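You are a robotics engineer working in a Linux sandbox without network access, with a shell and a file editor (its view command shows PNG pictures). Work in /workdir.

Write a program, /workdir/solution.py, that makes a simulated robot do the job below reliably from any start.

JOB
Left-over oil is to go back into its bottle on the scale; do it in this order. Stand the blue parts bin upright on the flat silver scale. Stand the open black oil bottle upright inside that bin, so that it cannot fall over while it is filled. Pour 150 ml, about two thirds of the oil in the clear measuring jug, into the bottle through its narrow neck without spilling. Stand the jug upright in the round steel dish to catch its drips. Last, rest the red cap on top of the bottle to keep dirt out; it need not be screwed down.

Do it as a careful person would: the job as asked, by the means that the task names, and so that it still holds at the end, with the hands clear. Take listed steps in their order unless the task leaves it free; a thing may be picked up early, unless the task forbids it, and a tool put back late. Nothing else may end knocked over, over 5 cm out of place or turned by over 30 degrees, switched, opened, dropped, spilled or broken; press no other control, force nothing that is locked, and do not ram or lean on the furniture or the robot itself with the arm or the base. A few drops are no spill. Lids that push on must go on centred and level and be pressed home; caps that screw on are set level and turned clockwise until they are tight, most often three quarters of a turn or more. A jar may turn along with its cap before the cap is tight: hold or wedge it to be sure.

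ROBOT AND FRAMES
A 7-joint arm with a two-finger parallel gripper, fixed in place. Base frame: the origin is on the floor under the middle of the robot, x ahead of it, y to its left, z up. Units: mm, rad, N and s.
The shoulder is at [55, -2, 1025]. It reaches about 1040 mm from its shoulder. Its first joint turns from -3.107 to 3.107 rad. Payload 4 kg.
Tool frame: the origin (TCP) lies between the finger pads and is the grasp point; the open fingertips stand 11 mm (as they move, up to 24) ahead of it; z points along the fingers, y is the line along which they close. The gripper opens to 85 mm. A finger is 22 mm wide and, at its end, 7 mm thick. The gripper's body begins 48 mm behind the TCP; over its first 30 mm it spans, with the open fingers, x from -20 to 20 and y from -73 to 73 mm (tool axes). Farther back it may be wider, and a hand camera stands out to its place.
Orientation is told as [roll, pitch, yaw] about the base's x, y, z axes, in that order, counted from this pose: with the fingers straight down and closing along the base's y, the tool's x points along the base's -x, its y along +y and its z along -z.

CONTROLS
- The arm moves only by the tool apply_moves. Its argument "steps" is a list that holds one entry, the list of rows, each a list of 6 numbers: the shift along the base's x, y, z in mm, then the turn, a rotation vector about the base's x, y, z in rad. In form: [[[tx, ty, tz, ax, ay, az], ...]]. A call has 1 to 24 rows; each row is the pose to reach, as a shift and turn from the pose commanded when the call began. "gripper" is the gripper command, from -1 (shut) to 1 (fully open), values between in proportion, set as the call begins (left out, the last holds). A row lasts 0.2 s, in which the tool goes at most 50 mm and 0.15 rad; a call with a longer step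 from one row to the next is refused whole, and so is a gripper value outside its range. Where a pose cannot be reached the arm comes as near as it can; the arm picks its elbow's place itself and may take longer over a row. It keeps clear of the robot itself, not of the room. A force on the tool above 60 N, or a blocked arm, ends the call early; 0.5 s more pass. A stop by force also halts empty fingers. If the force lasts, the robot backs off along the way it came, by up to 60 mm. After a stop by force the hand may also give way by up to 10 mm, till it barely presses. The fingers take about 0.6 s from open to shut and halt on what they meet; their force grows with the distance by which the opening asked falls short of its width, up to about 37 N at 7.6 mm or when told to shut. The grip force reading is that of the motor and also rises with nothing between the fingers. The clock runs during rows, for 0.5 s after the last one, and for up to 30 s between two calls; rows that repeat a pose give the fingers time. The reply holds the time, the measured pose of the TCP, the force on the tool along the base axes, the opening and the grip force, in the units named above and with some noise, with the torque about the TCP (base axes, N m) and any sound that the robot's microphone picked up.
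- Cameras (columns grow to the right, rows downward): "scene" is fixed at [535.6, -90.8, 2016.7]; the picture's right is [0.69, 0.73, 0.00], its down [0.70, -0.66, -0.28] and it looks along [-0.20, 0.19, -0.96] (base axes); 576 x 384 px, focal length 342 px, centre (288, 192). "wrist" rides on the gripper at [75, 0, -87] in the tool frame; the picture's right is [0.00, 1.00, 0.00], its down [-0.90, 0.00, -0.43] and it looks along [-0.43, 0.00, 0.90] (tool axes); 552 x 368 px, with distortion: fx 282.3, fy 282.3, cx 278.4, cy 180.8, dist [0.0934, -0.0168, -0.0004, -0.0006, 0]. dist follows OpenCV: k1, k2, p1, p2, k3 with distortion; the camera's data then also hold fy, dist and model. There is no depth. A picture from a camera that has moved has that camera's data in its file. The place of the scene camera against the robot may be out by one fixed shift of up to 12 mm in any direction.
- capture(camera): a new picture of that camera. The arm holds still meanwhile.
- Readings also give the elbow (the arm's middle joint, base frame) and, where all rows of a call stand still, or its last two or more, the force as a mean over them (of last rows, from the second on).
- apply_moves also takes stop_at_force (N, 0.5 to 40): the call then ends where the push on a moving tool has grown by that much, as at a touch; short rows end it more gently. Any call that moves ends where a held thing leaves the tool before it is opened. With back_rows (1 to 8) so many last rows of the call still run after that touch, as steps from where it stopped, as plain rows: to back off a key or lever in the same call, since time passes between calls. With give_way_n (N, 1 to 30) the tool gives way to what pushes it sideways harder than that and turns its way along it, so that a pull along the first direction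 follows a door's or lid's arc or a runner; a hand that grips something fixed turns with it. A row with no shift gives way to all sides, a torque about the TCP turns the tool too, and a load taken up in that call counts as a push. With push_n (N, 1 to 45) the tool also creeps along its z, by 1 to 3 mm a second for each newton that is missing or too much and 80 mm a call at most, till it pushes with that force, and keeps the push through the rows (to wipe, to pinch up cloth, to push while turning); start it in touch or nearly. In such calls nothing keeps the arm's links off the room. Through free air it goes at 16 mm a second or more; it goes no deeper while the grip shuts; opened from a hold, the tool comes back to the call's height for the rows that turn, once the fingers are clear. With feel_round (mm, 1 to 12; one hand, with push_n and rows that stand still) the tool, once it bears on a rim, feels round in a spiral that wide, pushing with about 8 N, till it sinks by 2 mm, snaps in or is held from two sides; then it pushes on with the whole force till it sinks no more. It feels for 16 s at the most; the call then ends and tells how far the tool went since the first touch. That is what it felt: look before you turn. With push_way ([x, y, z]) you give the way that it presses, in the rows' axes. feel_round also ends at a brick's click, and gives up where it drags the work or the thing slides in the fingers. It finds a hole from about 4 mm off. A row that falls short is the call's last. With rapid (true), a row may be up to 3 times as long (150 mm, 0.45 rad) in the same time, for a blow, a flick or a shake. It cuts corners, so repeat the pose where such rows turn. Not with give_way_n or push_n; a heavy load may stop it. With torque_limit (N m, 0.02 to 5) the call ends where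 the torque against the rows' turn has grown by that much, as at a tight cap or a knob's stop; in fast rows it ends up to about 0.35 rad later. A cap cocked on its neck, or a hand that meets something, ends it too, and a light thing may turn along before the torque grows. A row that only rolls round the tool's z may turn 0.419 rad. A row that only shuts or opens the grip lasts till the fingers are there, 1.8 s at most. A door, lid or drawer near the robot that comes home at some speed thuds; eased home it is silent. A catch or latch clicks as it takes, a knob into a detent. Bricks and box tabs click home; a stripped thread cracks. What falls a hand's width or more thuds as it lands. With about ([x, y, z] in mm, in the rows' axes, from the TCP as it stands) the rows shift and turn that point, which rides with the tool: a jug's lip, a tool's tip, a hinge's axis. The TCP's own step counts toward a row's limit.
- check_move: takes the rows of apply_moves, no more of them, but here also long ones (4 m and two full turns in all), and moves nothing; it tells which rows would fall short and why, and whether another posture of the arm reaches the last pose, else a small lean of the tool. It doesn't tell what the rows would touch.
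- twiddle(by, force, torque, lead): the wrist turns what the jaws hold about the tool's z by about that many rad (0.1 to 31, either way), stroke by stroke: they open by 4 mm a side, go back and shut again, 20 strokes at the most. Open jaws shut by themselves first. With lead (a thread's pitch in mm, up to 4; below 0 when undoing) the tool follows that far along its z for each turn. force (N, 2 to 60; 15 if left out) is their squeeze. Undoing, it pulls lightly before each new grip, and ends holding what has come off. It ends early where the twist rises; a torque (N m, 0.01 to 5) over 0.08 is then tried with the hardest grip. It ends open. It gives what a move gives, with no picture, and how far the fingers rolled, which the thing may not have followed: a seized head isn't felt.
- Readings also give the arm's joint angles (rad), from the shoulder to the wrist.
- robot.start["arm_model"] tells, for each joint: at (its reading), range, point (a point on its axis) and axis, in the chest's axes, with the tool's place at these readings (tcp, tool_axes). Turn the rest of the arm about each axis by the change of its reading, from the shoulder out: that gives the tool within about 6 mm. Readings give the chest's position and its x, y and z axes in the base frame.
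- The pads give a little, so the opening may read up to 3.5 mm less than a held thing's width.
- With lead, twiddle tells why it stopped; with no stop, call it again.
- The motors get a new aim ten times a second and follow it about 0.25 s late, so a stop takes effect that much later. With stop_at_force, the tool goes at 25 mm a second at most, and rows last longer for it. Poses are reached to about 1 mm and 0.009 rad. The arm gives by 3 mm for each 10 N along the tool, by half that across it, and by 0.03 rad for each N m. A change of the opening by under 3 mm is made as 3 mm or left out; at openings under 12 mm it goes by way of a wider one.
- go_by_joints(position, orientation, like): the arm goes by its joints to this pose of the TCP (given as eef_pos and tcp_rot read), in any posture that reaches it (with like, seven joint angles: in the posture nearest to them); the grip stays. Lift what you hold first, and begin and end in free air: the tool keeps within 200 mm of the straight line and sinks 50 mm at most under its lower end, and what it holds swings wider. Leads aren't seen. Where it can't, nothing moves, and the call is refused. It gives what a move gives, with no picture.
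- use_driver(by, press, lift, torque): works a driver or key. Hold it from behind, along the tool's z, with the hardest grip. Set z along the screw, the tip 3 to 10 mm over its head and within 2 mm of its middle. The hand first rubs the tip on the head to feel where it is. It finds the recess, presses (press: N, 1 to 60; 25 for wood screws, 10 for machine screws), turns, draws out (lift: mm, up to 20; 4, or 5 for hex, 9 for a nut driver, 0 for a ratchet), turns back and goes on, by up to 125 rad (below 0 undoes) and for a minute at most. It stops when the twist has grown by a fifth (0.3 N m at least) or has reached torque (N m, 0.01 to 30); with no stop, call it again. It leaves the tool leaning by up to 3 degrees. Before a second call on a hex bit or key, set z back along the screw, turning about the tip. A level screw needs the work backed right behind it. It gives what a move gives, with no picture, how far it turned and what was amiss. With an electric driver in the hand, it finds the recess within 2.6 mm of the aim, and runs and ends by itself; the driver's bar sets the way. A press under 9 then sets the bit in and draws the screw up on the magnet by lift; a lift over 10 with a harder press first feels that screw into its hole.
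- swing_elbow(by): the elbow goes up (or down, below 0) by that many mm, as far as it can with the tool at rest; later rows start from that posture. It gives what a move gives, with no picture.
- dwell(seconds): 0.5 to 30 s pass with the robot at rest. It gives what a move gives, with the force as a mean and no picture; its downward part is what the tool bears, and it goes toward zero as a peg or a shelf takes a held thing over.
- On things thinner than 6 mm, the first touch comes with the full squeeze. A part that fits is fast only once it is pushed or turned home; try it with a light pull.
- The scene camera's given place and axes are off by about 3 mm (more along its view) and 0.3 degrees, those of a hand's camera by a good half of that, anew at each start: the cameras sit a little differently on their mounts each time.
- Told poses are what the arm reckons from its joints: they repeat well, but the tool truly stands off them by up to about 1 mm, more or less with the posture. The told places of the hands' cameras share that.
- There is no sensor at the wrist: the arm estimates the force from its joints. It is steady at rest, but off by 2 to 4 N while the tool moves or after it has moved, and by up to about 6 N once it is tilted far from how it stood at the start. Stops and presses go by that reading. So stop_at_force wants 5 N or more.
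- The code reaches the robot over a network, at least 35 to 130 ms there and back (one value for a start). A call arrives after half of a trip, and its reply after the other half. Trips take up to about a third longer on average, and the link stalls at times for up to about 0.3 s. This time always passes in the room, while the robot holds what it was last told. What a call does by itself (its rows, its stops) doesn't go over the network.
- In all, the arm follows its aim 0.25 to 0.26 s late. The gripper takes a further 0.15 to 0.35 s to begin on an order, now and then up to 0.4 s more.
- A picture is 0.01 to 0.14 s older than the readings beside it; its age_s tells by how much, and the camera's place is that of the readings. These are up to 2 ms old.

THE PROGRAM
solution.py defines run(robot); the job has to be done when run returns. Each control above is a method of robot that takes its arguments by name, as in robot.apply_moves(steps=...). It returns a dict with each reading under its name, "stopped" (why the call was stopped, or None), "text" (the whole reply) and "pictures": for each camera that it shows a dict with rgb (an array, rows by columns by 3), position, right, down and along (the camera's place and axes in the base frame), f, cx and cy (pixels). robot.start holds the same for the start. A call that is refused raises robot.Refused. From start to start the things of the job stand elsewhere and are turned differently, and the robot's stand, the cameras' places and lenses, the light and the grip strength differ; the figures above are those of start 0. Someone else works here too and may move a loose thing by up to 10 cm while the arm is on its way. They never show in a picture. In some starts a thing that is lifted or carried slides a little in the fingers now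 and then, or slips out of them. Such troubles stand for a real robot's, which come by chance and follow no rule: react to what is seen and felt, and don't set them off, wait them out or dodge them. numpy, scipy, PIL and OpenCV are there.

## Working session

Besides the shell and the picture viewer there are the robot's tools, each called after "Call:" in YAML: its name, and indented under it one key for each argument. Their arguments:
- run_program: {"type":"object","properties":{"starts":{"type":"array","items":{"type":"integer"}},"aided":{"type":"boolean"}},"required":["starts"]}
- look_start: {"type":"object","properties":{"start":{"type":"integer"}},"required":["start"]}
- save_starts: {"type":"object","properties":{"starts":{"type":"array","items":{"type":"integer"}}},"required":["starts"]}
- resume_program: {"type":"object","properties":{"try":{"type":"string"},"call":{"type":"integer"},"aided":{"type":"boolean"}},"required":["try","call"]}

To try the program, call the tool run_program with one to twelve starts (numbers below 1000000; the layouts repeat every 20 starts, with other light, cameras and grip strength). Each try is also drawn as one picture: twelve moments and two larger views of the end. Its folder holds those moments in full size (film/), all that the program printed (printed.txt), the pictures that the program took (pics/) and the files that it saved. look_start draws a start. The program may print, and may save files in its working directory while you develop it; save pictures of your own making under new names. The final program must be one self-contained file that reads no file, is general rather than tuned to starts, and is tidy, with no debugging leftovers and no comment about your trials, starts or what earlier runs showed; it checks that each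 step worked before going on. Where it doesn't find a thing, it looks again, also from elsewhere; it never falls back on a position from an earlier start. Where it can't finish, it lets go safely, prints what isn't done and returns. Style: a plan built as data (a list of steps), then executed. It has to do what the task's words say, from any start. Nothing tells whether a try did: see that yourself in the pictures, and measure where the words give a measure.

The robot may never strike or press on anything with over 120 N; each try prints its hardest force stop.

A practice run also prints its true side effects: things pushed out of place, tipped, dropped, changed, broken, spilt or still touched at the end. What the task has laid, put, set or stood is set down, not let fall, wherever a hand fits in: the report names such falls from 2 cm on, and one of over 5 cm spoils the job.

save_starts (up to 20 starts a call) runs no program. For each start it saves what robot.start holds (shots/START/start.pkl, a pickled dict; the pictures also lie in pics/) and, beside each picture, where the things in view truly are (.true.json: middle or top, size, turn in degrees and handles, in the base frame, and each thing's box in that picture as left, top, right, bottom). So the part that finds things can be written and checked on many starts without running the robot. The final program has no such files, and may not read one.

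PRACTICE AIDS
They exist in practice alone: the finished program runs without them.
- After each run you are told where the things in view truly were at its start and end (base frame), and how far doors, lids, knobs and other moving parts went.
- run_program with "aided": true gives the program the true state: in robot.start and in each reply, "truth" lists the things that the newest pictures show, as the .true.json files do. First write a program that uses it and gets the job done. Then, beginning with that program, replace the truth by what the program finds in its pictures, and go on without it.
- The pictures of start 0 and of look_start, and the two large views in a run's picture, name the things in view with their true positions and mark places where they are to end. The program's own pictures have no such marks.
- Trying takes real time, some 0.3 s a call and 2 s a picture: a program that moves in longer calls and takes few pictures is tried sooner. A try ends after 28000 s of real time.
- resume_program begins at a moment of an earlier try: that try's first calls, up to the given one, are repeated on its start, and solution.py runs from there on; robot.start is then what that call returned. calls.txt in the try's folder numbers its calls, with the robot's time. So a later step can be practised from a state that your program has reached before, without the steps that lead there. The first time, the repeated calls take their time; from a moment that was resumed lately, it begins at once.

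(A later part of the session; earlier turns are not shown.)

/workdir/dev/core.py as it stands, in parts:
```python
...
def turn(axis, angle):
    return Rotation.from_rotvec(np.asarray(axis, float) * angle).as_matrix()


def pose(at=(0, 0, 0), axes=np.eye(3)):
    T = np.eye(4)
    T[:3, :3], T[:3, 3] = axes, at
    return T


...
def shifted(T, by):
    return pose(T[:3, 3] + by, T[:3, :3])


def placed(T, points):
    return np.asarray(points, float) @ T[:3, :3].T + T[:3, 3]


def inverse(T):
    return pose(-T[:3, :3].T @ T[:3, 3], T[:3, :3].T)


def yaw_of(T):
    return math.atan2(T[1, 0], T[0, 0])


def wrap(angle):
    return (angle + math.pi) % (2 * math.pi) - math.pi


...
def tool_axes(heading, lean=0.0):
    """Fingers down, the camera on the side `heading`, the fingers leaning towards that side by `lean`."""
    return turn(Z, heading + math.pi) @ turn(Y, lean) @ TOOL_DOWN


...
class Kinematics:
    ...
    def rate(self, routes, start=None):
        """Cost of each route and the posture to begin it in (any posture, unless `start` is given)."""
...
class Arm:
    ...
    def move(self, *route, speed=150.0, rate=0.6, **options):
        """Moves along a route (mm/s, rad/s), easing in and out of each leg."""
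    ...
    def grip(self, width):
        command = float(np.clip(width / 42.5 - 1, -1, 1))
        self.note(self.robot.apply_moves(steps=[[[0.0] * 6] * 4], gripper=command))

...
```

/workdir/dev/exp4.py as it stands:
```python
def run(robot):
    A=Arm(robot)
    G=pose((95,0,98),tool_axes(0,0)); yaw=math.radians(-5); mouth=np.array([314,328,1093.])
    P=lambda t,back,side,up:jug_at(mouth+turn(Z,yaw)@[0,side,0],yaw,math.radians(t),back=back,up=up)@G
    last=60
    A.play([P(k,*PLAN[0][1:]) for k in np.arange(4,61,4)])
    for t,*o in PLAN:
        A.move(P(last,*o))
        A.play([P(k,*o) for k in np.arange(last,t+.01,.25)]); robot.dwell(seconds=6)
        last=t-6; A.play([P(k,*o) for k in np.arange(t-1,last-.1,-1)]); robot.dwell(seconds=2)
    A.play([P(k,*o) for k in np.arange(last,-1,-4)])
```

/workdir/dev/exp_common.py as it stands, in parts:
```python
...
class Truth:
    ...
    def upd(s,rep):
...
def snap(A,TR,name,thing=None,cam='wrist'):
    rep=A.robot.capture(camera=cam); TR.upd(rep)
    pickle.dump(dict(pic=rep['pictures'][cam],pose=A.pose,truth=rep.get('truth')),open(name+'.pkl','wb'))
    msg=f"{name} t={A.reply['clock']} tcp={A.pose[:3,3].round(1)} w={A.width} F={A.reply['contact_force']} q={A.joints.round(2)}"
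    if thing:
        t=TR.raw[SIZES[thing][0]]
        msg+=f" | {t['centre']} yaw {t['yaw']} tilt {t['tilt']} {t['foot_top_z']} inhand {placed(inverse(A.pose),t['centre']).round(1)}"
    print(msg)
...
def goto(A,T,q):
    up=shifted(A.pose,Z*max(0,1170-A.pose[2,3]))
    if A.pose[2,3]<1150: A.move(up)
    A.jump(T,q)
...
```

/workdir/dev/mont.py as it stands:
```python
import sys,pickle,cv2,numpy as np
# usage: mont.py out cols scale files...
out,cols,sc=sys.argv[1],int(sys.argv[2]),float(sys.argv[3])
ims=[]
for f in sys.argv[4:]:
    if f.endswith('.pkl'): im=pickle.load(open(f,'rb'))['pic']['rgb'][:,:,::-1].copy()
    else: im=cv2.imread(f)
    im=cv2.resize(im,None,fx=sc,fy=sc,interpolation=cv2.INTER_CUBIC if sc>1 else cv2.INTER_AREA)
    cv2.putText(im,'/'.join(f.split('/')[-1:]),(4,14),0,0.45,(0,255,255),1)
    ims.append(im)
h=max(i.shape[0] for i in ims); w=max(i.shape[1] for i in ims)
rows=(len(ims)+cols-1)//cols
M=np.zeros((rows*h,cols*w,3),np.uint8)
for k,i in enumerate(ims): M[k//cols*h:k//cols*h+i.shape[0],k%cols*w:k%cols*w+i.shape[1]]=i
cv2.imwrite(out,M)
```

Call:
resume_program:
  try: "runs/008_start0"
  call: 51

```text
start 0: the program ran to its end; ended at 161 s after 21 calls; force stops 0; side effects: jug is still touched; picture: runs/010_start0/film.png
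truly, at the start (base frame, mm): parts bin middle [141.0, 453.0, 922.0], turned -45.0 degrees; kitchen scale pan top [310.0, 324.0, 878.0], turned -45.0 degrees; motor oil bottle middle [396.0, 141.0, 971.0], turned -45.0 degrees; tub top [141.0, 453.0, 864.0], turned -45.0 degrees; measuring jug middle [562.0, 46.0, 932.0], turned -45.0 degrees; dish top [686.0, -106.0, 874.0], turned -45.0 degrees; lid middle [516.0, 233.0, 871.0], turned -45.0 degrees; kitchen scale tare button middle [275.0, 211.0, 879.0], slid to -0.0 (shut 0.0, open 2.0); steel parts dish middle [686.0, -106.0, 881.0], turned -45.0 degrees; kitchen scale middle [297.0, 311.0, 869.0], turned -45.0 degrees
truly, at the end (base frame, mm): parts bin middle [312.0, 327.0, 940.0], turned -135.0 degrees; motor oil bottle middle [313.0, 329.0, 993.0], turned -45.0 degrees; measuring jug middle [473.0, 314.0, 1082.0], turned -5.0 degrees; dish top [686.0, -106.0, 874.0], turned -45.0 degrees; lid middle [516.0, 233.0, 871.0], turned -45.0 degrees; bearing box lid middle [673.0, 499.0, 957.0], turned to -0.0 degrees (shut 0.0, open 150.0); plastic wrapper middle [683.0, 500.0, 957.0], its own corners [[639.0, 513.0, 957.0], [693.0, 455.0, 952.0], [726.0, 486.0, 952.0], [672.0, 544.0, 957.0]], 100% lying open; bearing box middle [674.0, 501.0, 949.0], turned -47.0 degrees; shaft seal box lid middle [626.0, 555.0, 992.0], turned to -0.0 degrees (shut 0.0, open 150.0); small spacer middle [691.0, 383.0, 863.0], turned -31.0 degrees; repair kit box lid middle [651.0, 524.0, 940.0], turned to -0.0 degrees (shut 0.0, open 150.0); shaft seal box middle [628.0, 557.0, 967.0], turned -54.0 degrees; socket extension bar middle [746.0, 360.0, 866.0], turned -86.0 degrees; repair kit box middle [654.0, 527.0, 900.0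], turned -48.0 degrees; worn shaft seal middle [517.0, 564.0, 912.0], turned -45.0 degrees; pump impeller middle [517.0, 564.0, 904.0], turned -45.0 degrees
truly, parts that move: kitchen scale tare button slides from 0 (shut) to 2 (open) mm: -0 at the start, -0 to -0 on the way, -0 at the end; shaft seal box lid turns from 0 (shut) to 150 (open) degrees: -0 at the start, -0 to -0 on the way, -0 at the end; repair kit box lid turns from 0 (shut) to 150 (open) degrees: -0 at the start, -0 to -0 on the way, -0 at the end; bearing box lid turns from 0 (shut) to 150 (open) degrees: -0 at the start, -0 to -0 on the way, -0 at the end; front puller jaw turns from -6 (shut) to 28 (open) degrees: -0.3 at the start, -0.3 to -0.3 on the way, -0.3 at the end; upper puller jaw turns from -6 (shut) to 28 (open) degrees: 21 at the start, 21 to 21 on the way, 21 at the end; puller spindle slides from -60 (shut) to 2 (open) mm: 0 at the start, 0 to 0 on the way, 0 at the end; puller screw turns from -14400 (shut) to 480 (open) degrees: -0 at the start, -0 to -0 on the way, -0 at the end
```

```bash
cd /workdir; mk(){ (cat dev/core.py dev/exp_common.py; echo "PLAN=$1"; cat dev/exp4.py) > solution.py; }; mk "[(67,-12,0,14),(71,-8,0,14),(80,-4,0,14)]"
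```

```text
(no output)
```

Call:
resume_program:
  try: "runs/008_start0"
  call: 51

```text
start 0: the program crashed; ended at 96 s after 3 calls; force stops 0; side effects: jug tipped; jug is still touched; picture: runs/011_start0/film.png
truly, at the start (base frame, mm): parts bin middle [141.0, 453.0, 922.0], turned -45.0 degrees; kitchen scale pan top [310.0, 324.0, 878.0], turned -45.0 degrees; motor oil bottle middle [396.0, 141.0, 971.0], turned -45.0 degrees; tub top [141.0, 453.0, 864.0], turned -45.0 degrees; measuring jug middle [562.0, 46.0, 932.0], turned -45.0 degrees; dish top [686.0, -106.0, 874.0], turned -45.0 degrees; lid middle [516.0, 233.0, 871.0], turned -45.0 degrees; kitchen scale tare button middle [275.0, 211.0, 879.0], slid to -0.0 (shut 0.0, open 2.0); steel parts dish middle [686.0, -106.0, 881.0], turned -45.0 degrees; kitchen scale middle [297.0, 311.0, 869.0], turned -45.0 degrees
truly, at the end (base frame, mm): parts bin middle [313.0, 327.0, 940.0], turned -135.0 degrees; motor oil bottle middle [299.0, 314.0, 995.0], turned -46.0 degrees; measuring jug middle [398.0, 317.0, 1140.0], turned 0.0 degrees; dish top [686.0, -106.0, 874.0], turned -45.0 degrees; lid middle [516.0, 233.0, 871.0], turned -45.0 degrees; kitchen scale middle [297.0, 311.0, 869.0], turned -45.0 degrees; shaft seal box lid middle [626.0, 555.0, 992.0], turned to -0.0 degrees (shut 0.0, open 150.0); worn shaft seal middle [517.0, 564.0, 912.0], turned -45.0 degrees; shaft seal box middle [628.0, 557.0, 967.0], turned -54.0 degrees; bearing box lid middle [673.0, 499.0, 957.0], turned to -0.0 degrees (shut 0.0, open 150.0); plastic wrapper middle [683.0, 500.0, 957.0], its own corners [[639.0, 513.0, 957.0], [693.0, 455.0, 952.0], [726.0, 486.0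, 952.0], [672.0, 544.0, 957.0]], 100% lying open; bearing box middle [674.0, 501.0, 949.0], turned -47.0 degrees; repair kit box lid middle [651.0, 524.0, 940.0], turned to -0.0 degrees (shut 0.0, open 150.0); pump impeller middle [517.0, 564.0, 904.0], turned -45.0 degrees
truly, parts that move: kitchen scale tare button slides from 0 (shut) to 2 (open) mm: -0 at the start, -0 to -0 on the way, -0 at the end; bearing box lid turns from 0 (shut) to 150 (open) degrees: -0 at the start, -0 to -0 on the way, -0 at the end; repair kit box lid turns from 0 (shut) to 150 (open) degrees: -0 at the start, -0 to -0 on the way, -0 at the end; shaft seal box lid turns from 0 (shut) to 150 (open) degrees: -0 at the start, -0 to -0 on the way, -0 at the end
Traceback (most recent call last):
  File "solution.py", line 339, in run
    A.play([P(k,*o) for k in np.arange(last,t+.01,.25)]); robot.dwell(seconds=6)
    ~~~~~~^^^^^^^^^^^^^^^^^^^^^^^^^^^^^^^^^^^^^^^^^^^^^^
  File "solution.py", line 192, in play
    raise Trouble("a pose was out of reach: " + reply['text'])
<run_path>.Trouble: a pose was out of reach: clock: 95.6
eef_pos: [418.9, 319.5, 1226.2]
tcp_rot: [0.0, 1.147, 3.049]
contact_force: [2.5, 2.5, -1.6]
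ft_torque: [0.08, 0.56, -0.34]
width: 22.4
gripper_force: 36.8
joint angles: [0.726, 0.185, -0.735, 1.712, 1.286, 1.466, -1.827]
elbow: [119.0, 43.2, 1439.0]
joints allow a turn about the tool's z of: [1.222, -4.887]
chest position: [-0.0, -0.1, 1024.7]
chest axes: [[1.0, 0.0, -0.0001], [0.0, 1.0, 0.0], [0.0001, 0.0, 1.0]]
```

```bash
cd /workdir; mk(){ (cat dev/core.py dev/exp_common.py; echo "PLAN=$1"; cat dev/exp4.py) > solution.py; }; mk "[(67,27,0,20),(71,22,0,20),(80,18,0,20)]"
```

```text
(no output)
```

Call:
resume_program:
  try: "runs/008_start0"
  call: 51

```text
start 0: the program ran to its end; ended at 161 s after 21 calls; force stops 0; side effects: spilled 97 ml or g; jug is still touched; something was spilt; picture: runs/012_start0/film.png
truly, at the start (base frame, mm): parts bin middle [141.0, 453.0, 922.0], turned -45.0 degrees; kitchen scale pan top [310.0, 324.0, 878.0], turned -45.0 degrees; motor oil bottle middle [396.0, 141.0, 971.0], turned -45.0 degrees; tub top [141.0, 453.0, 864.0], turned -45.0 degrees; measuring jug middle [562.0, 46.0, 932.0], turned -45.0 degrees; dish top [686.0, -106.0, 874.0], turned -45.0 degrees; lid middle [516.0, 233.0, 871.0], turned -45.0 degrees; kitchen scale tare button middle [275.0, 211.0, 879.0], slid to -0.0 (shut 0.0, open 2.0); steel parts dish middle [686.0, -106.0, 881.0], turned -45.0 degrees; kitchen scale middle [297.0, 311.0, 869.0], turned -45.0 degrees
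truly, at the end (base frame, mm): parts bin middle [313.0, 327.0, 940.0], turned -135.0 degrees; motor oil bottle middle [314.0, 328.0, 993.0], turned -45.0 degrees; measuring jug middle [480.0, 314.0, 1089.0], turned -5.0 degrees; dish top [686.0, -106.0, 874.0], turned -45.0 degrees; lid middle [516.0, 233.0, 871.0], turned -45.0 degrees; bearing box lid middle [673.0, 499.0, 957.0], turned to -0.0 degrees (shut 0.0, open 150.0); plastic wrapper middle [683.0, 500.0, 957.0], its own corners [[639.0, 513.0, 957.0], [693.0, 455.0, 952.0], [726.0, 486.0, 952.0], [672.0, 544.0, 957.0]], 100% lying open; bearing box middle [674.0, 501.0, 949.0], turned -47.0 degrees; repair kit box lid middle [651.0, 524.0, 940.0], turned to -0.0 degrees (shut 0.0, open 150.0); small spacer middle [691.0, 383.0, 863.0], turned -31.0 degrees; shaft seal box middle [628.0, 557.0, 967.0], turned -54.0 degrees; socket extension bar middle [746.0, 360.0, 866.0], turned -86.0 degrees; repair kit box middle [654.0, 527.0, 900.0], turned -48.0 degrees; worn shaft seal middle [517.0, 564.0, 912.0], turned -45.0 degrees; pump impeller middle [517.0, 564.0, 904.0], turned -45.0 degrees; ratchet wrench middle [824.0, 330.0, 871.0], turned -70.0 degrees
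truly, parts that move: kitchen scale tare button slides from 0 (shut) to 2 (open) mm: -0 at the start, -0 to -0 on the way, -0 at the end; bearing box lid turns from 0 (shut) to 150 (open) degrees: -0 at the start, -0 to -0 on the way, -0 at the end; repair kit box lid turns from 0 (shut) to 150 (open) degrees: -0 at the start, -0 to -0 on the way, -0 at the end
```

```bash
cd /workdir; mk(){ (cat dev/core.py dev/exp_common.py; echo "PLAN=$1"; cat dev/exp4.py) > solution.py; }; mk "[(67,8,14,20),(71,8,-11,20),(80,8,8,20)]"
```

```text
(no output)
```

Call:
resume_program:
  try: "runs/008_start0"
  call: 51

```text
start 0: the program ran to its end; ended at 161 s after 21 calls; force stops 0; side effects: spilled 17 ml or g; jug is still touched; something was spilt; picture: runs/013_start0/film.png
truly, at the start (base frame, mm): parts bin middle [141.0, 453.0, 922.0], turned -45.0 degrees; kitchen scale pan top [310.0, 324.0, 878.0], turned -45.0 degrees; motor oil bottle middle [396.0, 141.0, 971.0], turned -45.0 degrees; tub top [141.0, 453.0, 864.0], turned -45.0 degrees; measuring jug middle [562.0, 46.0, 932.0], turned -45.0 degrees; dish top [686.0, -106.0, 874.0], turned -45.0 degrees; lid middle [516.0, 233.0, 871.0], turned -45.0 degrees; kitchen scale tare button middle [275.0, 211.0, 879.0], slid to -0.0 (shut 0.0, open 2.0); steel parts dish middle [686.0, -106.0, 881.0], turned -45.0 degrees; kitchen scale middle [297.0, 311.0, 869.0], turned -45.0 degrees
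truly, at the end (base frame, mm): parts bin middle [313.0, 327.0, 940.0], turned -135.0 degrees; motor oil bottle middle [314.0, 328.0, 993.0], turned -45.0 degrees; measuring jug middle [470.0, 322.0, 1089.0], turned -5.0 degrees; dish top [686.0, -106.0, 874.0], turned -45.0 degrees; lid middle [516.0, 233.0, 871.0], turned -45.0 degrees; bearing box lid middle [673.0, 499.0, 957.0], turned to -0.0 degrees (shut 0.0, open 150.0); plastic wrapper middle [683.0, 500.0, 957.0], its own corners [[639.0, 513.0, 957.0], [693.0, 455.0, 952.0], [726.0, 486.0, 952.0], [672.0, 544.0, 957.0]], 100% lying open; shaft seal box lid middle [626.0, 555.0, 992.0], turned to -0.0 degrees (shut 0.0, open 150.0); bearing box middle [674.0, 501.0, 949.0], turned -47.0 degrees; repair kit box lid middle [651.0, 524.0, 940.0], turned to -0.0 degrees (shut 0.0, open 150.0); shaft seal box middle [628.0, 557.0, 967.0], turned -54.0 degrees; socket extension bar middle [746.0, 360.0, 866.0], turned -86.0 degrees; worn shaft seal middle [517.0, 564.0, 912.0], turned -45.0 degrees; repair kit box middle [654.0, 527.0, 900.0], turned -48.0 degrees; pump impeller middle [517.0, 564.0, 904.0], turned -45.0 degrees; kitchen scale middle [297.0, 311.0, 869.0], turned -45.0 degrees
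truly, parts that move: kitchen scale tare button slides from 0 (shut) to 2 (open) mm: -0 at the start, -0 to -0 on the way, -0 at the end; bearing box lid turns from 0 (shut) to 150 (open) degrees: -0 at the start, -0 to -0 on the way, -0 at the end; repair kit box lid turns from 0 (shut) to 150 (open) degrees: -0 at the start, -0 to -0 on the way, -0 at the end; shaft seal box lid turns from 0 (shut) to 150 (open) degrees: -0 at the start, -0 to -0 on the way, -0 at the end
```

```bash
cd /workdir; cat > dev/exp2.py <<'EOF'
def run(robot):
    np.set_printoptions(suppress=True,linewidth=200)
    A=Arm(robot); TR=Truth(robot)
    tests=[('a90',95,98,0),('a80',95,98,.175),('a72',96,96,.31),('a102',95,100,-.21),('a90z106',95,106,0),('a80x',99,98,.175),('a80y',91,98,.175)]
    for name,r,z,l in tests:
        G=pose((r,0,z),tool_axes(math.pi,l))
        g=TR.T['jug']@G; pre=g@pose((0,0,-70))
        c,q=A.model.rate([[pre,g,shifted(g,Z*40)]])
        if name=='a90':
            hub=pose((450,0,1200),pre[:3,:3]); c,q=A.model.rate([[hub,pre,g]]); goto(A,hub,q[0])
        A.grip(50); A.move(pre); snap(A,TR,name+'_p'); A.move(g,speed=60); A.grip(0)
        A.move(shifted(g,Z*12),speed=40); snap(A,TR,name+'_2','jug')
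        for w in (18,21):
            if TR.raw['measuring jug']['tilt']<3:
                A.grip(w); robot.dwell(seconds=3); print(A.reply['gripper_force']); snap(A,TR,name+f'_w{w}','jug')
        A.move(g,speed=40); A.grip(50); A.move(pre); TR.upd(robot.capture(camera='scene'))
EOF
cat dev/core.py dev/exp_common.py dev/exp2.py > solution.py
```

```text
(no output)
```

Call:
run_program:
  starts: [3]
  aided: true

```text
start 3: the program ran to its end; ended at 124 s after 88 calls; force stops 0; side effects: none; picture: runs/014_start3/film.png
truly, at the start (base frame, mm): parts bin middle [106.0, 417.0, 922.0], turned -45.0 degrees; kitchen scale pan top [274.0, 288.0, 878.0], turned -45.0 degrees; motor oil bottle middle [361.0, 106.0, 971.0], turned -45.0 degrees; tub top [106.0, 417.0, 864.0], turned -45.0 degrees; measuring jug middle [527.0, 11.0, 932.0], turned -45.0 degrees; dish top [651.0, -141.0, 874.0], turned -45.0 degrees; lid middle [481.0, 198.0, 871.0], turned -45.0 degrees; kitchen scale tare button middle [240.0, 176.0, 879.0], slid to -0.0 (shut 0.0, open 2.0); steel parts dish middle [651.0, -141.0, 881.0], turned -45.0 degrees; kitchen scale middle [262.0, 276.0, 869.0], turned -45.0 degrees
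truly, at the end (base frame, mm): parts bin middle [106.0, 417.0, 922.0], turned -45.0 degrees; kitchen scale pan top [274.0, 288.0, 878.0], turned -45.0 degrees; motor oil bottle middle [361.0, 106.0, 971.0], turned -45.0 degrees; tub top [106.0, 417.0, 864.0], turned -45.0 degrees; measuring jug middle [528.0, 12.0, 932.0], turned -46.0 degrees; dish top [651.0, -141.0, 874.0], turned -45.0 degrees; lid middle [481.0, 198.0, 871.0], turned -45.0 degrees; steel parts dish middle [651.0, -141.0, 881.0], turned -45.0 degrees; pump seal plate middle [758.0, 129.0, 894.0], turned -60.0 degrees; earth lug middle [732.0, 204.0, 866.0], turned -30.0 degrees; front puller jaw middle [856.0, 158.0, 873.0], turned to -0.3 degrees (shut -6.0, open 28.0); upper puller jaw middle [873.0, 177.0, 936.0], turned to 21.0 degrees (shut -6.0, open 28.0); puller spindle middle [864.0, 186.0, 886.0], slid to 0.0 (shut -60.0, open 2.0); bearing puller middle [911.0, 139.0, 903.0], turned -45.0 degrees; puller screw middle [944.0, 107.0, 897.0], turned to -0.0 degrees (shut -14400.0, open 480.0); rear puller jaw middle [892.0, 195.0, 873.0], turned to -0.0 degrees (shut -6.0, open 28.0)
truly, parts that move: kitchen scale tare button slides from 0 (shut) to 2 (open) mm: -0 at the start, -0 to -0 on the way, -0 at the end; front puller jaw turns from -6 (shut) to 28 (open) degrees: -0.3 at the start, -0.3 to -0.3 on the way, -0.3 at the end; upper puller jaw turns from -6 (shut) to 28 (open) degrees: 21 at the start, 21 to 21 on the way, 21 at the end; puller spindle slides from -60 (shut) to 2 (open) mm: 0 at the start, 0 to 0 on the way, 0 at the end; puller screw turns from -14400 (shut) to 480 (open) degrees: -0 at the start, -0 to -0 on the way, -0 at the end; rear puller jaw turns from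 -6 (shut) to 28 (open) degrees: -0 at the start, -0 to -0 on the way, -0 at the end
0.0, 944.0] yaw -45.0 tilt 0 [871.0, 1018.0] inhand [81.4 -0.7 25.7]
20.5
a90_w18 t=29.1 tcp=[584.7 -46.6 970.6] w=22.0 F=[-0.2, -1.2, -2.0] q=[-0.17  0.59 -0.14  1.3   0.08  1.27  2.39] | [527.0, 10.0, 938.0] yaw -45.0 tilt 5 [857.0, 1018.0] inhand [80.6 -0.7 33.2]
a80_p t=39.6 tcp=[ 592.9  -54.6 1026.4] w=50.8 F=[0.2, -0.4, 0.6] q=[-0.24  0.69 -0.17  0.95 -0.    1.64  2.46]
a80_2 t=45.1 tcp=[584.4 -46.8 969.8] w=22.0 F=[-0.6, -0.3, -3.2] q=[-0.22  0.69 -0.15  1.14 -0.01  1.46  2.46] | [527.0, 11.0, 937.0] yaw -45.0 tilt 5 [858.0, 1017.0] inhand [74.6  0.2 46.3]
a72_p t=52.0 tcp=[ 600.2  -60.5 1022.9] w=50.4 F=[-0.2, -0.5, 0.9] q=[-0.27  0.83 -0.18  0.74 -0.06  1.84  2.48]
a72_2 t=57.6 tcp=[585.7 -45.7 968.3] w=22.0 F=[0.3, -0.6, -3.6] q=[-0.27  0.78 -0.19  1.   -0.05  1.61  2.48] | [528.0, 12.0, 938.0] yaw -45.0 tilt 5 [858.0, 1018.0] inhand [68.8  0.  53.3]
a102_p t=65.3 tcp=[ 574.1  -35.2 1028.6] w=50.4 F=[0.5, -2.0, 0.2] q=[-0.05  0.4  -0.1   1.43  0.21  1.18  2.24]
a102_2 t=70.8 tcp=[584.7 -45.7 972.3] w=22.3 F=[-0.3, -0.8, -5.7] q=[-0.06  0.48 -0.09  1.5   0.23  1.03  2.21] | [528.0, 12.0, 944.0] yaw -46.0 tilt 0 [871.0, 1017.0] inhand [85.  -0.7 10.7]
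20.0
a102_w18 t=72.3 tcp=[584.9 -45.1 971.8] w=22.3 F=[-0.1, -1.1, -5.1] q=[-0.06  0.48 -0.09  1.5   0.23  1.03  2.21] | [528.0, 12.0, 945.0] yaw -46.0 tilt 0 [872.0, 1018.0] inhand [84.4 -1.3  9.5]
21.3
a102_w21 t=77.3 tcp=[584.9 -45.1 971.9] w=22.3 F=[0.0, -1.0, -5.1] q=[-0.06  0.48 -0.09  1.5   0.23  1.03  2.21] | [528.0, 12.0, 945.0] yaw -46.0 tilt 0 [872.0, 1018.0] inhand [84.4 -1.3  9.6]
a90z106_p t=89.2 tcp=[ 584.5  -46.1 1035.1] w=50.0 F=[-0.9, -1.9, -0.6] q=[-0.16  0.54 -0.12  1.17  0.06  1.44  2.4 ]
a90z106_2 t=95.3 tcp=[584.  -47.  978.6] w=22.0 F=[0.9, -1.3, -4.6] q=[-0.16  0.57 -0.12  1.3   0.07  1.27  2.37] | [529.0, 10.0, 938.0] yaw -46.0 tilt 5 [858.0, 1018.0] inhand [79.4 -0.1 40.2]
a80x_p t=102.2 tcp=[ 596.4  -58.6 1027.6] w=50.4 F=[-1.8, 0.7, 0.1] q=[-0.24  0.7  -0.16  0.93 -0.01  1.65  2.45]
a80x_2 t=107.8 tcp=[588.9 -48.9 970.2] w=22.0 F=[0.2, -1.1, -4.0] q=[-0.22  0.69 -0.14  1.12 -0.02  1.46  2.46] | [530.0, 12.0, 938.0] yaw -46.0 tilt 5 [858.0, 1018.0] inhand [77.9 -0.2 46.3]
a80y_p t=114.3 tcp=[ 590.3  -51.8 1027. ] w=50.4 F=[0.6, -0.5, 0.0] q=[-0.22  0.68 -0.14  0.97 -0.02  1.63  2.44]
a80y_2 t=119.9 tcp=[582.  -44.  970.8] w=22.0 F=[-0.1, -2.0, -3.7] q=[-0.23  0.68 -0.16  1.16 -0.01  1.45  2.44] | [529.0, 11.0, 938.0] yaw -46.0 tilt 5 [858.0, 1019.0] inhand [69.6 -0.1 45.5]
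```

```bash
cd /workdir/runs/014_start3; sed 's/ F=.*|/ /; s/t=.*w=/w=/' printed.txt | grep -v "_p " | cut -c1-130; python3 ../../dev/mont.py /tmp/a.png 2 1.2 a90_p.pkl a90_2.pkl a80_2.pkl a72_2.pkl
```

```text
a90_2 w=22.0  [526.0, 10.0, 944.0] yaw -45.0 tilt 0 [871.0, 1018.0] inhand [81.4 -0.7 25.7]
20.5
a90_w18 w=22.0  [527.0, 10.0, 938.0] yaw -45.0 tilt 5 [857.0, 1018.0] inhand [80.6 -0.7 33.2]
a80_2 w=22.0  [527.0, 11.0, 937.0] yaw -45.0 tilt 5 [858.0, 1017.0] inhand [74.6  0.2 46.3]
a72_2 w=22.0  [528.0, 12.0, 938.0] yaw -45.0 tilt 5 [858.0, 1018.0] inhand [68.8  0.  53.3]
a102_2 w=22.3  [528.0, 12.0, 944.0] yaw -46.0 tilt 0 [871.0, 1017.0] inhand [85.  -0.7 10.7]
20.0
a102_w18 w=22.3  [528.0, 12.0, 945.0] yaw -46.0 tilt 0 [872.0, 1018.0] inhand [84.4 -1.3  9.5]
21.3
a102_w21 w=22.3  [528.0, 12.0, 945.0] yaw -46.0 tilt 0 [872.0, 1018.0] inhand [84.4 -1.3  9.6]
a90z106_2 w=22.0  [529.0, 10.0, 938.0] yaw -46.0 tilt 5 [858.0, 1018.0] inhand [79.4 -0.1 40.2]
a80x_2 w=22.0  [530.0, 12.0, 938.0] yaw -46.0 tilt 5 [858.0, 1018.0] inhand [77.9 -0.2 46.3]
a80y_2 w=22.0  [529.0, 11.0, 938.0] yaw -46.0 tilt 5 [858.0, 1019.0] inhand [69.6 -0.1 45.5]
```

View /tmp/a.png

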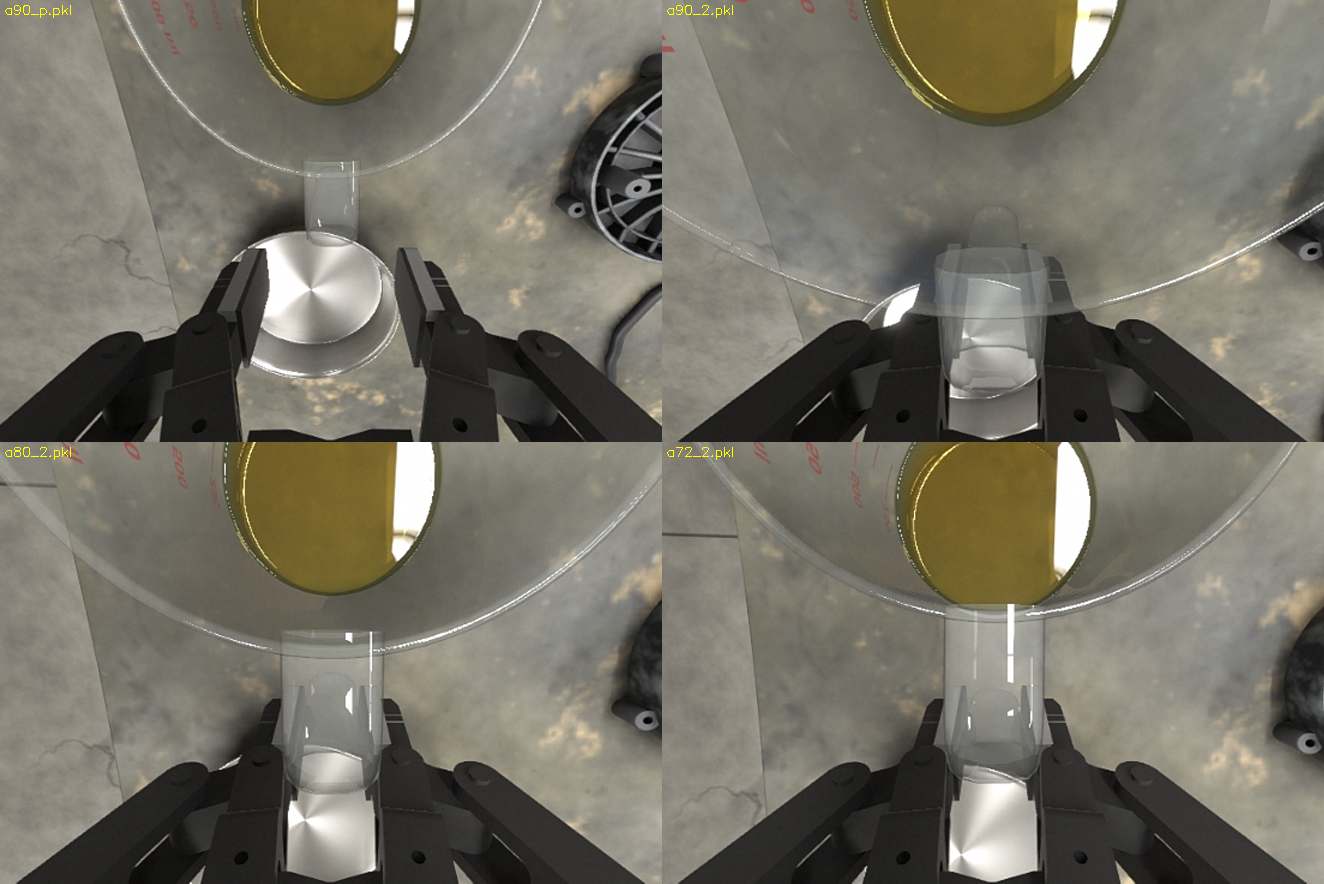

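```bash
cd /workdir; cat > dev/exp2.py <<'EOF'
def side_grasp(side,beta,z,ahead=8,r=95.5):
    R=tool_axes(side*math.pi/2,math.pi/2-beta)
    return pose(np.array([r,0,z])-ahead*R[:,2],R)
def rep(A,TR,name,G):
    r=A.robot.capture(camera='wrist'); TR.upd(r); t=TR.raw['measuring jug']
    pickle.dump(dict(pic=r['pictures']['wrist'],pose=A.pose,truth=r.get('truth')),open(name+'.pkl','wb'))
    J=A.pose@inverse(G); cmd=math.degrees(math.acos(min(1,J[2,2])))
    print(f"{name} w={A.width} gf={A.reply['gripper_force']} cmdtilt={cmd:.1f} tilt={t['tilt']} dyaw={math.degrees(wrap(math.radians(t['yaw'])-yaw_of(J))):.0f} off={(placed(inverse(J),t['centre'])-[14,0,72.5]).round(1)}")
def run(robot):
    np.set_printoptions(suppress=True,linewidth=200)
    A=Arm(robot); TR=Truth(robot)
    tests=[('b30',.52,80,10),('b30d',.52,80,3),('b40h',.7,95,10),('b20l',.35,60,4)]
    for k,(name,b,z,ah) in enumerate(tests):
        G=side_grasp(1,b,z,ah); J=TR.T['jug']
        g=J@G; pre=g@pose((0,0,-70))
        if k==0:
            hub=pose((450,-100,1200),pre[:3,:3]); c,q=A.model.rate([[hub,pre,g]]); goto(A,hub,q[0])
        A.grip(24); A.move(pre); rep(A,TR,name+'_pre',G); A.move(g,speed=60); rep(A,TR,name+'_in',G); A.grip(0); rep(A,TR,name+'_shut',G)
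        up=shifted(J,Z*110)
        A.move(up@G,speed=60); robot.dwell(seconds=2); rep(A,TR,name+'_up',G)
        robot.dwell(seconds=15); rep(A,TR,name+'_wait',G)
        tl=up@pose((95,0,80))@pose(axes=turn(Y,-math.radians(52)))@pose((-95,0,-80))
        tl=shifted(tl,Z*30)
        A.move(tl@G); rep(A,TR,name+'_tilt',G)
        A.move(up@G); rep(A,TR,name+'_back',G)
        A.move(shifted(g,Z*25)); A.move(g,speed=30); A.grip(24); A.move(pre); TR.upd(robot.capture(camera='scene'))
EOF
cat dev/core.py dev/exp_common.py dev/exp2.py > solution.py
```

```text
(no output)
```

Call:
run_program:
  starts: [11]
  aided: true

```text
start 11: the program ran to its end; ended at 186 s after 86 calls; force stops 0; side effects: none; picture: runs/015_start11/film.png
truly, at the start (base frame, mm): parts bin middle [283.0, 453.0, 922.0], turned -45.0 degrees; kitchen scale pan top [451.0, 324.0, 878.0], turned -45.0 degrees; motor oil bottle middle [537.0, 141.0, 971.0], turned -45.0 degrees; tub top [283.0, 453.0, 864.0], turned -45.0 degrees; measuring jug middle [703.0, 46.0, 932.0], turned -45.0 degrees; dish top [827.0, -106.0, 874.0], turned -45.0 degrees; lid middle [658.0, 233.0, 871.0], turned -45.0 degrees; kitchen scale tare button middle [416.0, 211.0, 879.0], slid to -0.0 (shut 0.0, open 2.0); kitchen scale middle [438.0, 311.0, 869.0], turned -45.0 degrees
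truly, at the end (base frame, mm): parts bin middle [283.0, 453.0, 922.0], turned -45.0 degrees; kitchen scale pan top [451.0, 324.0, 878.0], turned -45.0 degrees; motor oil bottle middle [537.0, 141.0, 971.0], turned -45.0 degrees; tub top [283.0, 453.0, 864.0], turned -45.0 degrees; measuring jug middle [709.0, 50.0, 932.0], turned -49.0 degrees; dish top [827.0, -106.0, 874.0], turned -45.0 degrees; lid middle [658.0, 233.0, 871.0], turned -45.0 degrees; steel parts dish middle [827.0, -106.0, 881.0], turned -45.0 degrees; pump seal plate middle [935.0, 165.0, 894.0], turned -60.0 degrees; flange nut middle [882.0, 251.0, 863.0], turned -45.0 degrees; chrome cap nut middle [895.0, 247.0, 868.0], turned -35.0 degrees; long brass screw middle [876.0, 259.0, 863.0], turned -121.0 degrees; front puller jaw middle [1033.0, 194.0, 873.0], turned to -0.3 degrees (shut -6.0, open 28.0); upper puller jaw middle [1050.0, 212.0, 936.0], turned to 21.0 degrees (shut -6.0, open 28.0); puller spindle middle [1041.0, 222.0, 886.0], slid to 0.0 (shut -60.0, open 2.0); bearing puller middle [1088.0, 175.0, 903.0], turned -45.0 degrees
truly, parts that move: kitchen scale tare button slides from 0 (shut) to 2 (open) mm: -0 at the start, -0 to -0 on the way, -0 at the end; front puller jaw turns from -6 (shut) to 28 (open) degrees: -0.3 at the start, -0.3 to -0.3 on the way, -0.3 at the end; upper puller jaw turns from -6 (shut) to 28 (open) degrees: 21 at the start, 21 to 21 on the way, 21 at the end; puller spindle slides from -60 (shut) to 2 (open) mm: 0 at the start, 0 to 0 on the way, 0 at the end
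b30_pre w=24.5 gf=0.0 cmdtilt=0.1 tilt=0 dyaw=-0 off=[  0.4  60.3 -34.6]
b30_in w=24.5 gf=0.2 cmdtilt=0.1 tilt=0 dyaw=0 off=[-0.5  0.9 -1.4]
b30_shut w=9.9 gf=36.2 cmdtilt=1.0 tilt=0 dyaw=0 off=[ 0.9  1.4 -2.2]
b30_up w=9.9 gf=35.5 cmdtilt=1.2 tilt=3 dyaw=-0 off=[ 0.8  1.  -3.2]
b30_wait w=9.9 gf=35.5 cmdtilt=1.2 tilt=3 dyaw=-0 off=[ 1.5  0.3 -3.2]
b30_tilt w=9.9 gf=36.3 cmdtilt=51.6 tilt=54 dyaw=1 off=[ 0.8  0.6 -4.6]
b30_back w=9.9 gf=35.9 cmdtilt=0.6 tilt=3 dyaw=0 off=[ 1.6  1.4 -3.9]
b30d_pre w=23.9 gf=0.1 cmdtilt=0.1 tilt=0 dyaw=-0 off=[  0.1  61.1 -35. ]
b30d_in w=23.9 gf=0.0 cmdtilt=0.1 tilt=0 dyaw=2 off=[-2.5  2.   0.6]
b30d_shut w=9.9 gf=35.1 cmdtilt=1.1 tilt=0 dyaw=1 off=[ 0.8  2.1 -1.5]
b30d_up w=9.6 gf=35.6 cmdtilt=1.0 tilt=3 dyaw=2 off=[ 1.4  2.8 -3.9]
b30d_wait w=9.6 gf=35.6 cmdtilt=1.0 tilt=4 dyaw=2 off=[ 0.7  2.1 -3.9]
b30d_tilt w=9.6 gf=35.5 cmdtilt=51.6 tilt=54 dyaw=2 off=[ 1.4  1.4 -2.9]
b30d_back w=9.6 gf=35.8 cmdtilt=0.7 tilt=3 dyaw=2 off=[ 0.9  1.6 -3.1]
b40h_pre w=23.9 gf=0.0 cmdtilt=0.1 tilt=0 dyaw=0 off=[ -0.2  53.4 -46.5]
b40h_in w=23.9 gf=0.0 cmdtilt=0.3 tilt=0 dyaw=-0 off=[-3.7  3.3  0.6]
b40h_shut w=10.5 gf=35.3 cmdtilt=1.0 tilt=0 dyaw=-1 off=[ 1.3  4.7 -0.9]
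b40h_up w=9.9 gf=35.5 cmdtilt=0.9 tilt=4 dyaw=-1 off=[ 1.5  4.5 -3.3]
b40h_wait w=9.9 gf=35.5 cmdtilt=0.9 tilt=4 dyaw=-1 off=[ 2.3  3.8 -3.3]
b40h_tilt w=9.9 gf=35.8 cmdtilt=51.8 tilt=54 dyaw=-1 off=[ 0.9  5.6 -3.6]
b40h_back w=9.9 gf=35.9 cmdtilt=0.6 tilt=3 dyaw=-1 off=[ 1.4  4.9 -3.1]
b20l_pre w=24.5 gf=0.1 cmdtilt=0.6 tilt=0 dyaw=-0 off=[  0.5  65.9 -23.8]
b20l_in w=24.5 gf=0.0 cmdtilt=0.2 tilt=0 dyaw=0 off=[-0.2 -0.2 -0.7]
b20l_shut w=9.9 gf=35.7 cmdtilt=1.0 tilt=0 dyaw=0 off=[ 1.6 -0.9 -1.6]
b20l_up w=9.6 gf=35.8 cmdtilt=1.0 tilt=3 dyaw=-0 off=[ 1.1 -0.2 -4.8]
b20l_wait w=9.6 gf=35.8 cmdtilt=1.0 tilt=3 dyaw=-0 off=[ 1.1 -0.2 -4.8]
b20l_tilt w=9.6 gf=35.2 cmdtilt=51.4 tilt=54 dyaw=-0 off=[ 1.   0.3 -3.4]
b20l_back w=9.6 gf=35.7 cmdtilt=0.5 tilt=3 dyaw=-0 off=[ 1.1 -0.5 -3.4]
```

```bash
cd /workdir/runs/015_start11; python3 ../../dev/mont.py /tmp/a.png 2 1.1 b30_pre.pkl b30_up.pkl b40h_up.pkl b40h_tilt.pkl; head -12 printed.txt
```

```text
b30_pre w=24.5 gf=0.0 cmdtilt=0.1 tilt=0 dyaw=-0 off=[  0.4  60.3 -34.6]
b30_in w=24.5 gf=0.2 cmdtilt=0.1 tilt=0 dyaw=0 off=[-0.5  0.9 -1.4]
b30_shut w=9.9 gf=36.2 cmdtilt=1.0 tilt=0 dyaw=0 off=[ 0.9  1.4 -2.2]
b30_up w=9.9 gf=35.5 cmdtilt=1.2 tilt=3 dyaw=-0 off=[ 0.8  1.  -3.2]
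b30_wait w=9.9 gf=35.5 cmdtilt=1.2 tilt=3 dyaw=-0 off=[ 1.5  0.3 -3.2]
b30_tilt w=9.9 gf=36.3 cmdtilt=51.6 tilt=54 dyaw=1 off=[ 0.8  0.6 -4.6]
b30_back w=9.9 gf=35.9 cmdtilt=0.6 tilt=3 dyaw=0 off=[ 1.6  1.4 -3.9]
b30d_pre w=23.9 gf=0.1 cmdtilt=0.1 tilt=0 dyaw=-0 off=[  0.1  61.1 -35. ]
b30d_in w=23.9 gf=0.0 cmdtilt=0.1 tilt=0 dyaw=2 off=[-2.5  2.   0.6]
b30d_shut w=9.9 gf=35.1 cmdtilt=1.1 tilt=0 dyaw=1 off=[ 0.8  2.1 -1.5]
b30d_up w=9.6 gf=35.6 cmdtilt=1.0 tilt=3 dyaw=2 off=[ 1.4  2.8 -3.9]
b30d_wait w=9.6 gf=35.6 cmdtilt=1.0 tilt=4 dyaw=2 off=[ 0.7  2.1 -3.9]
```

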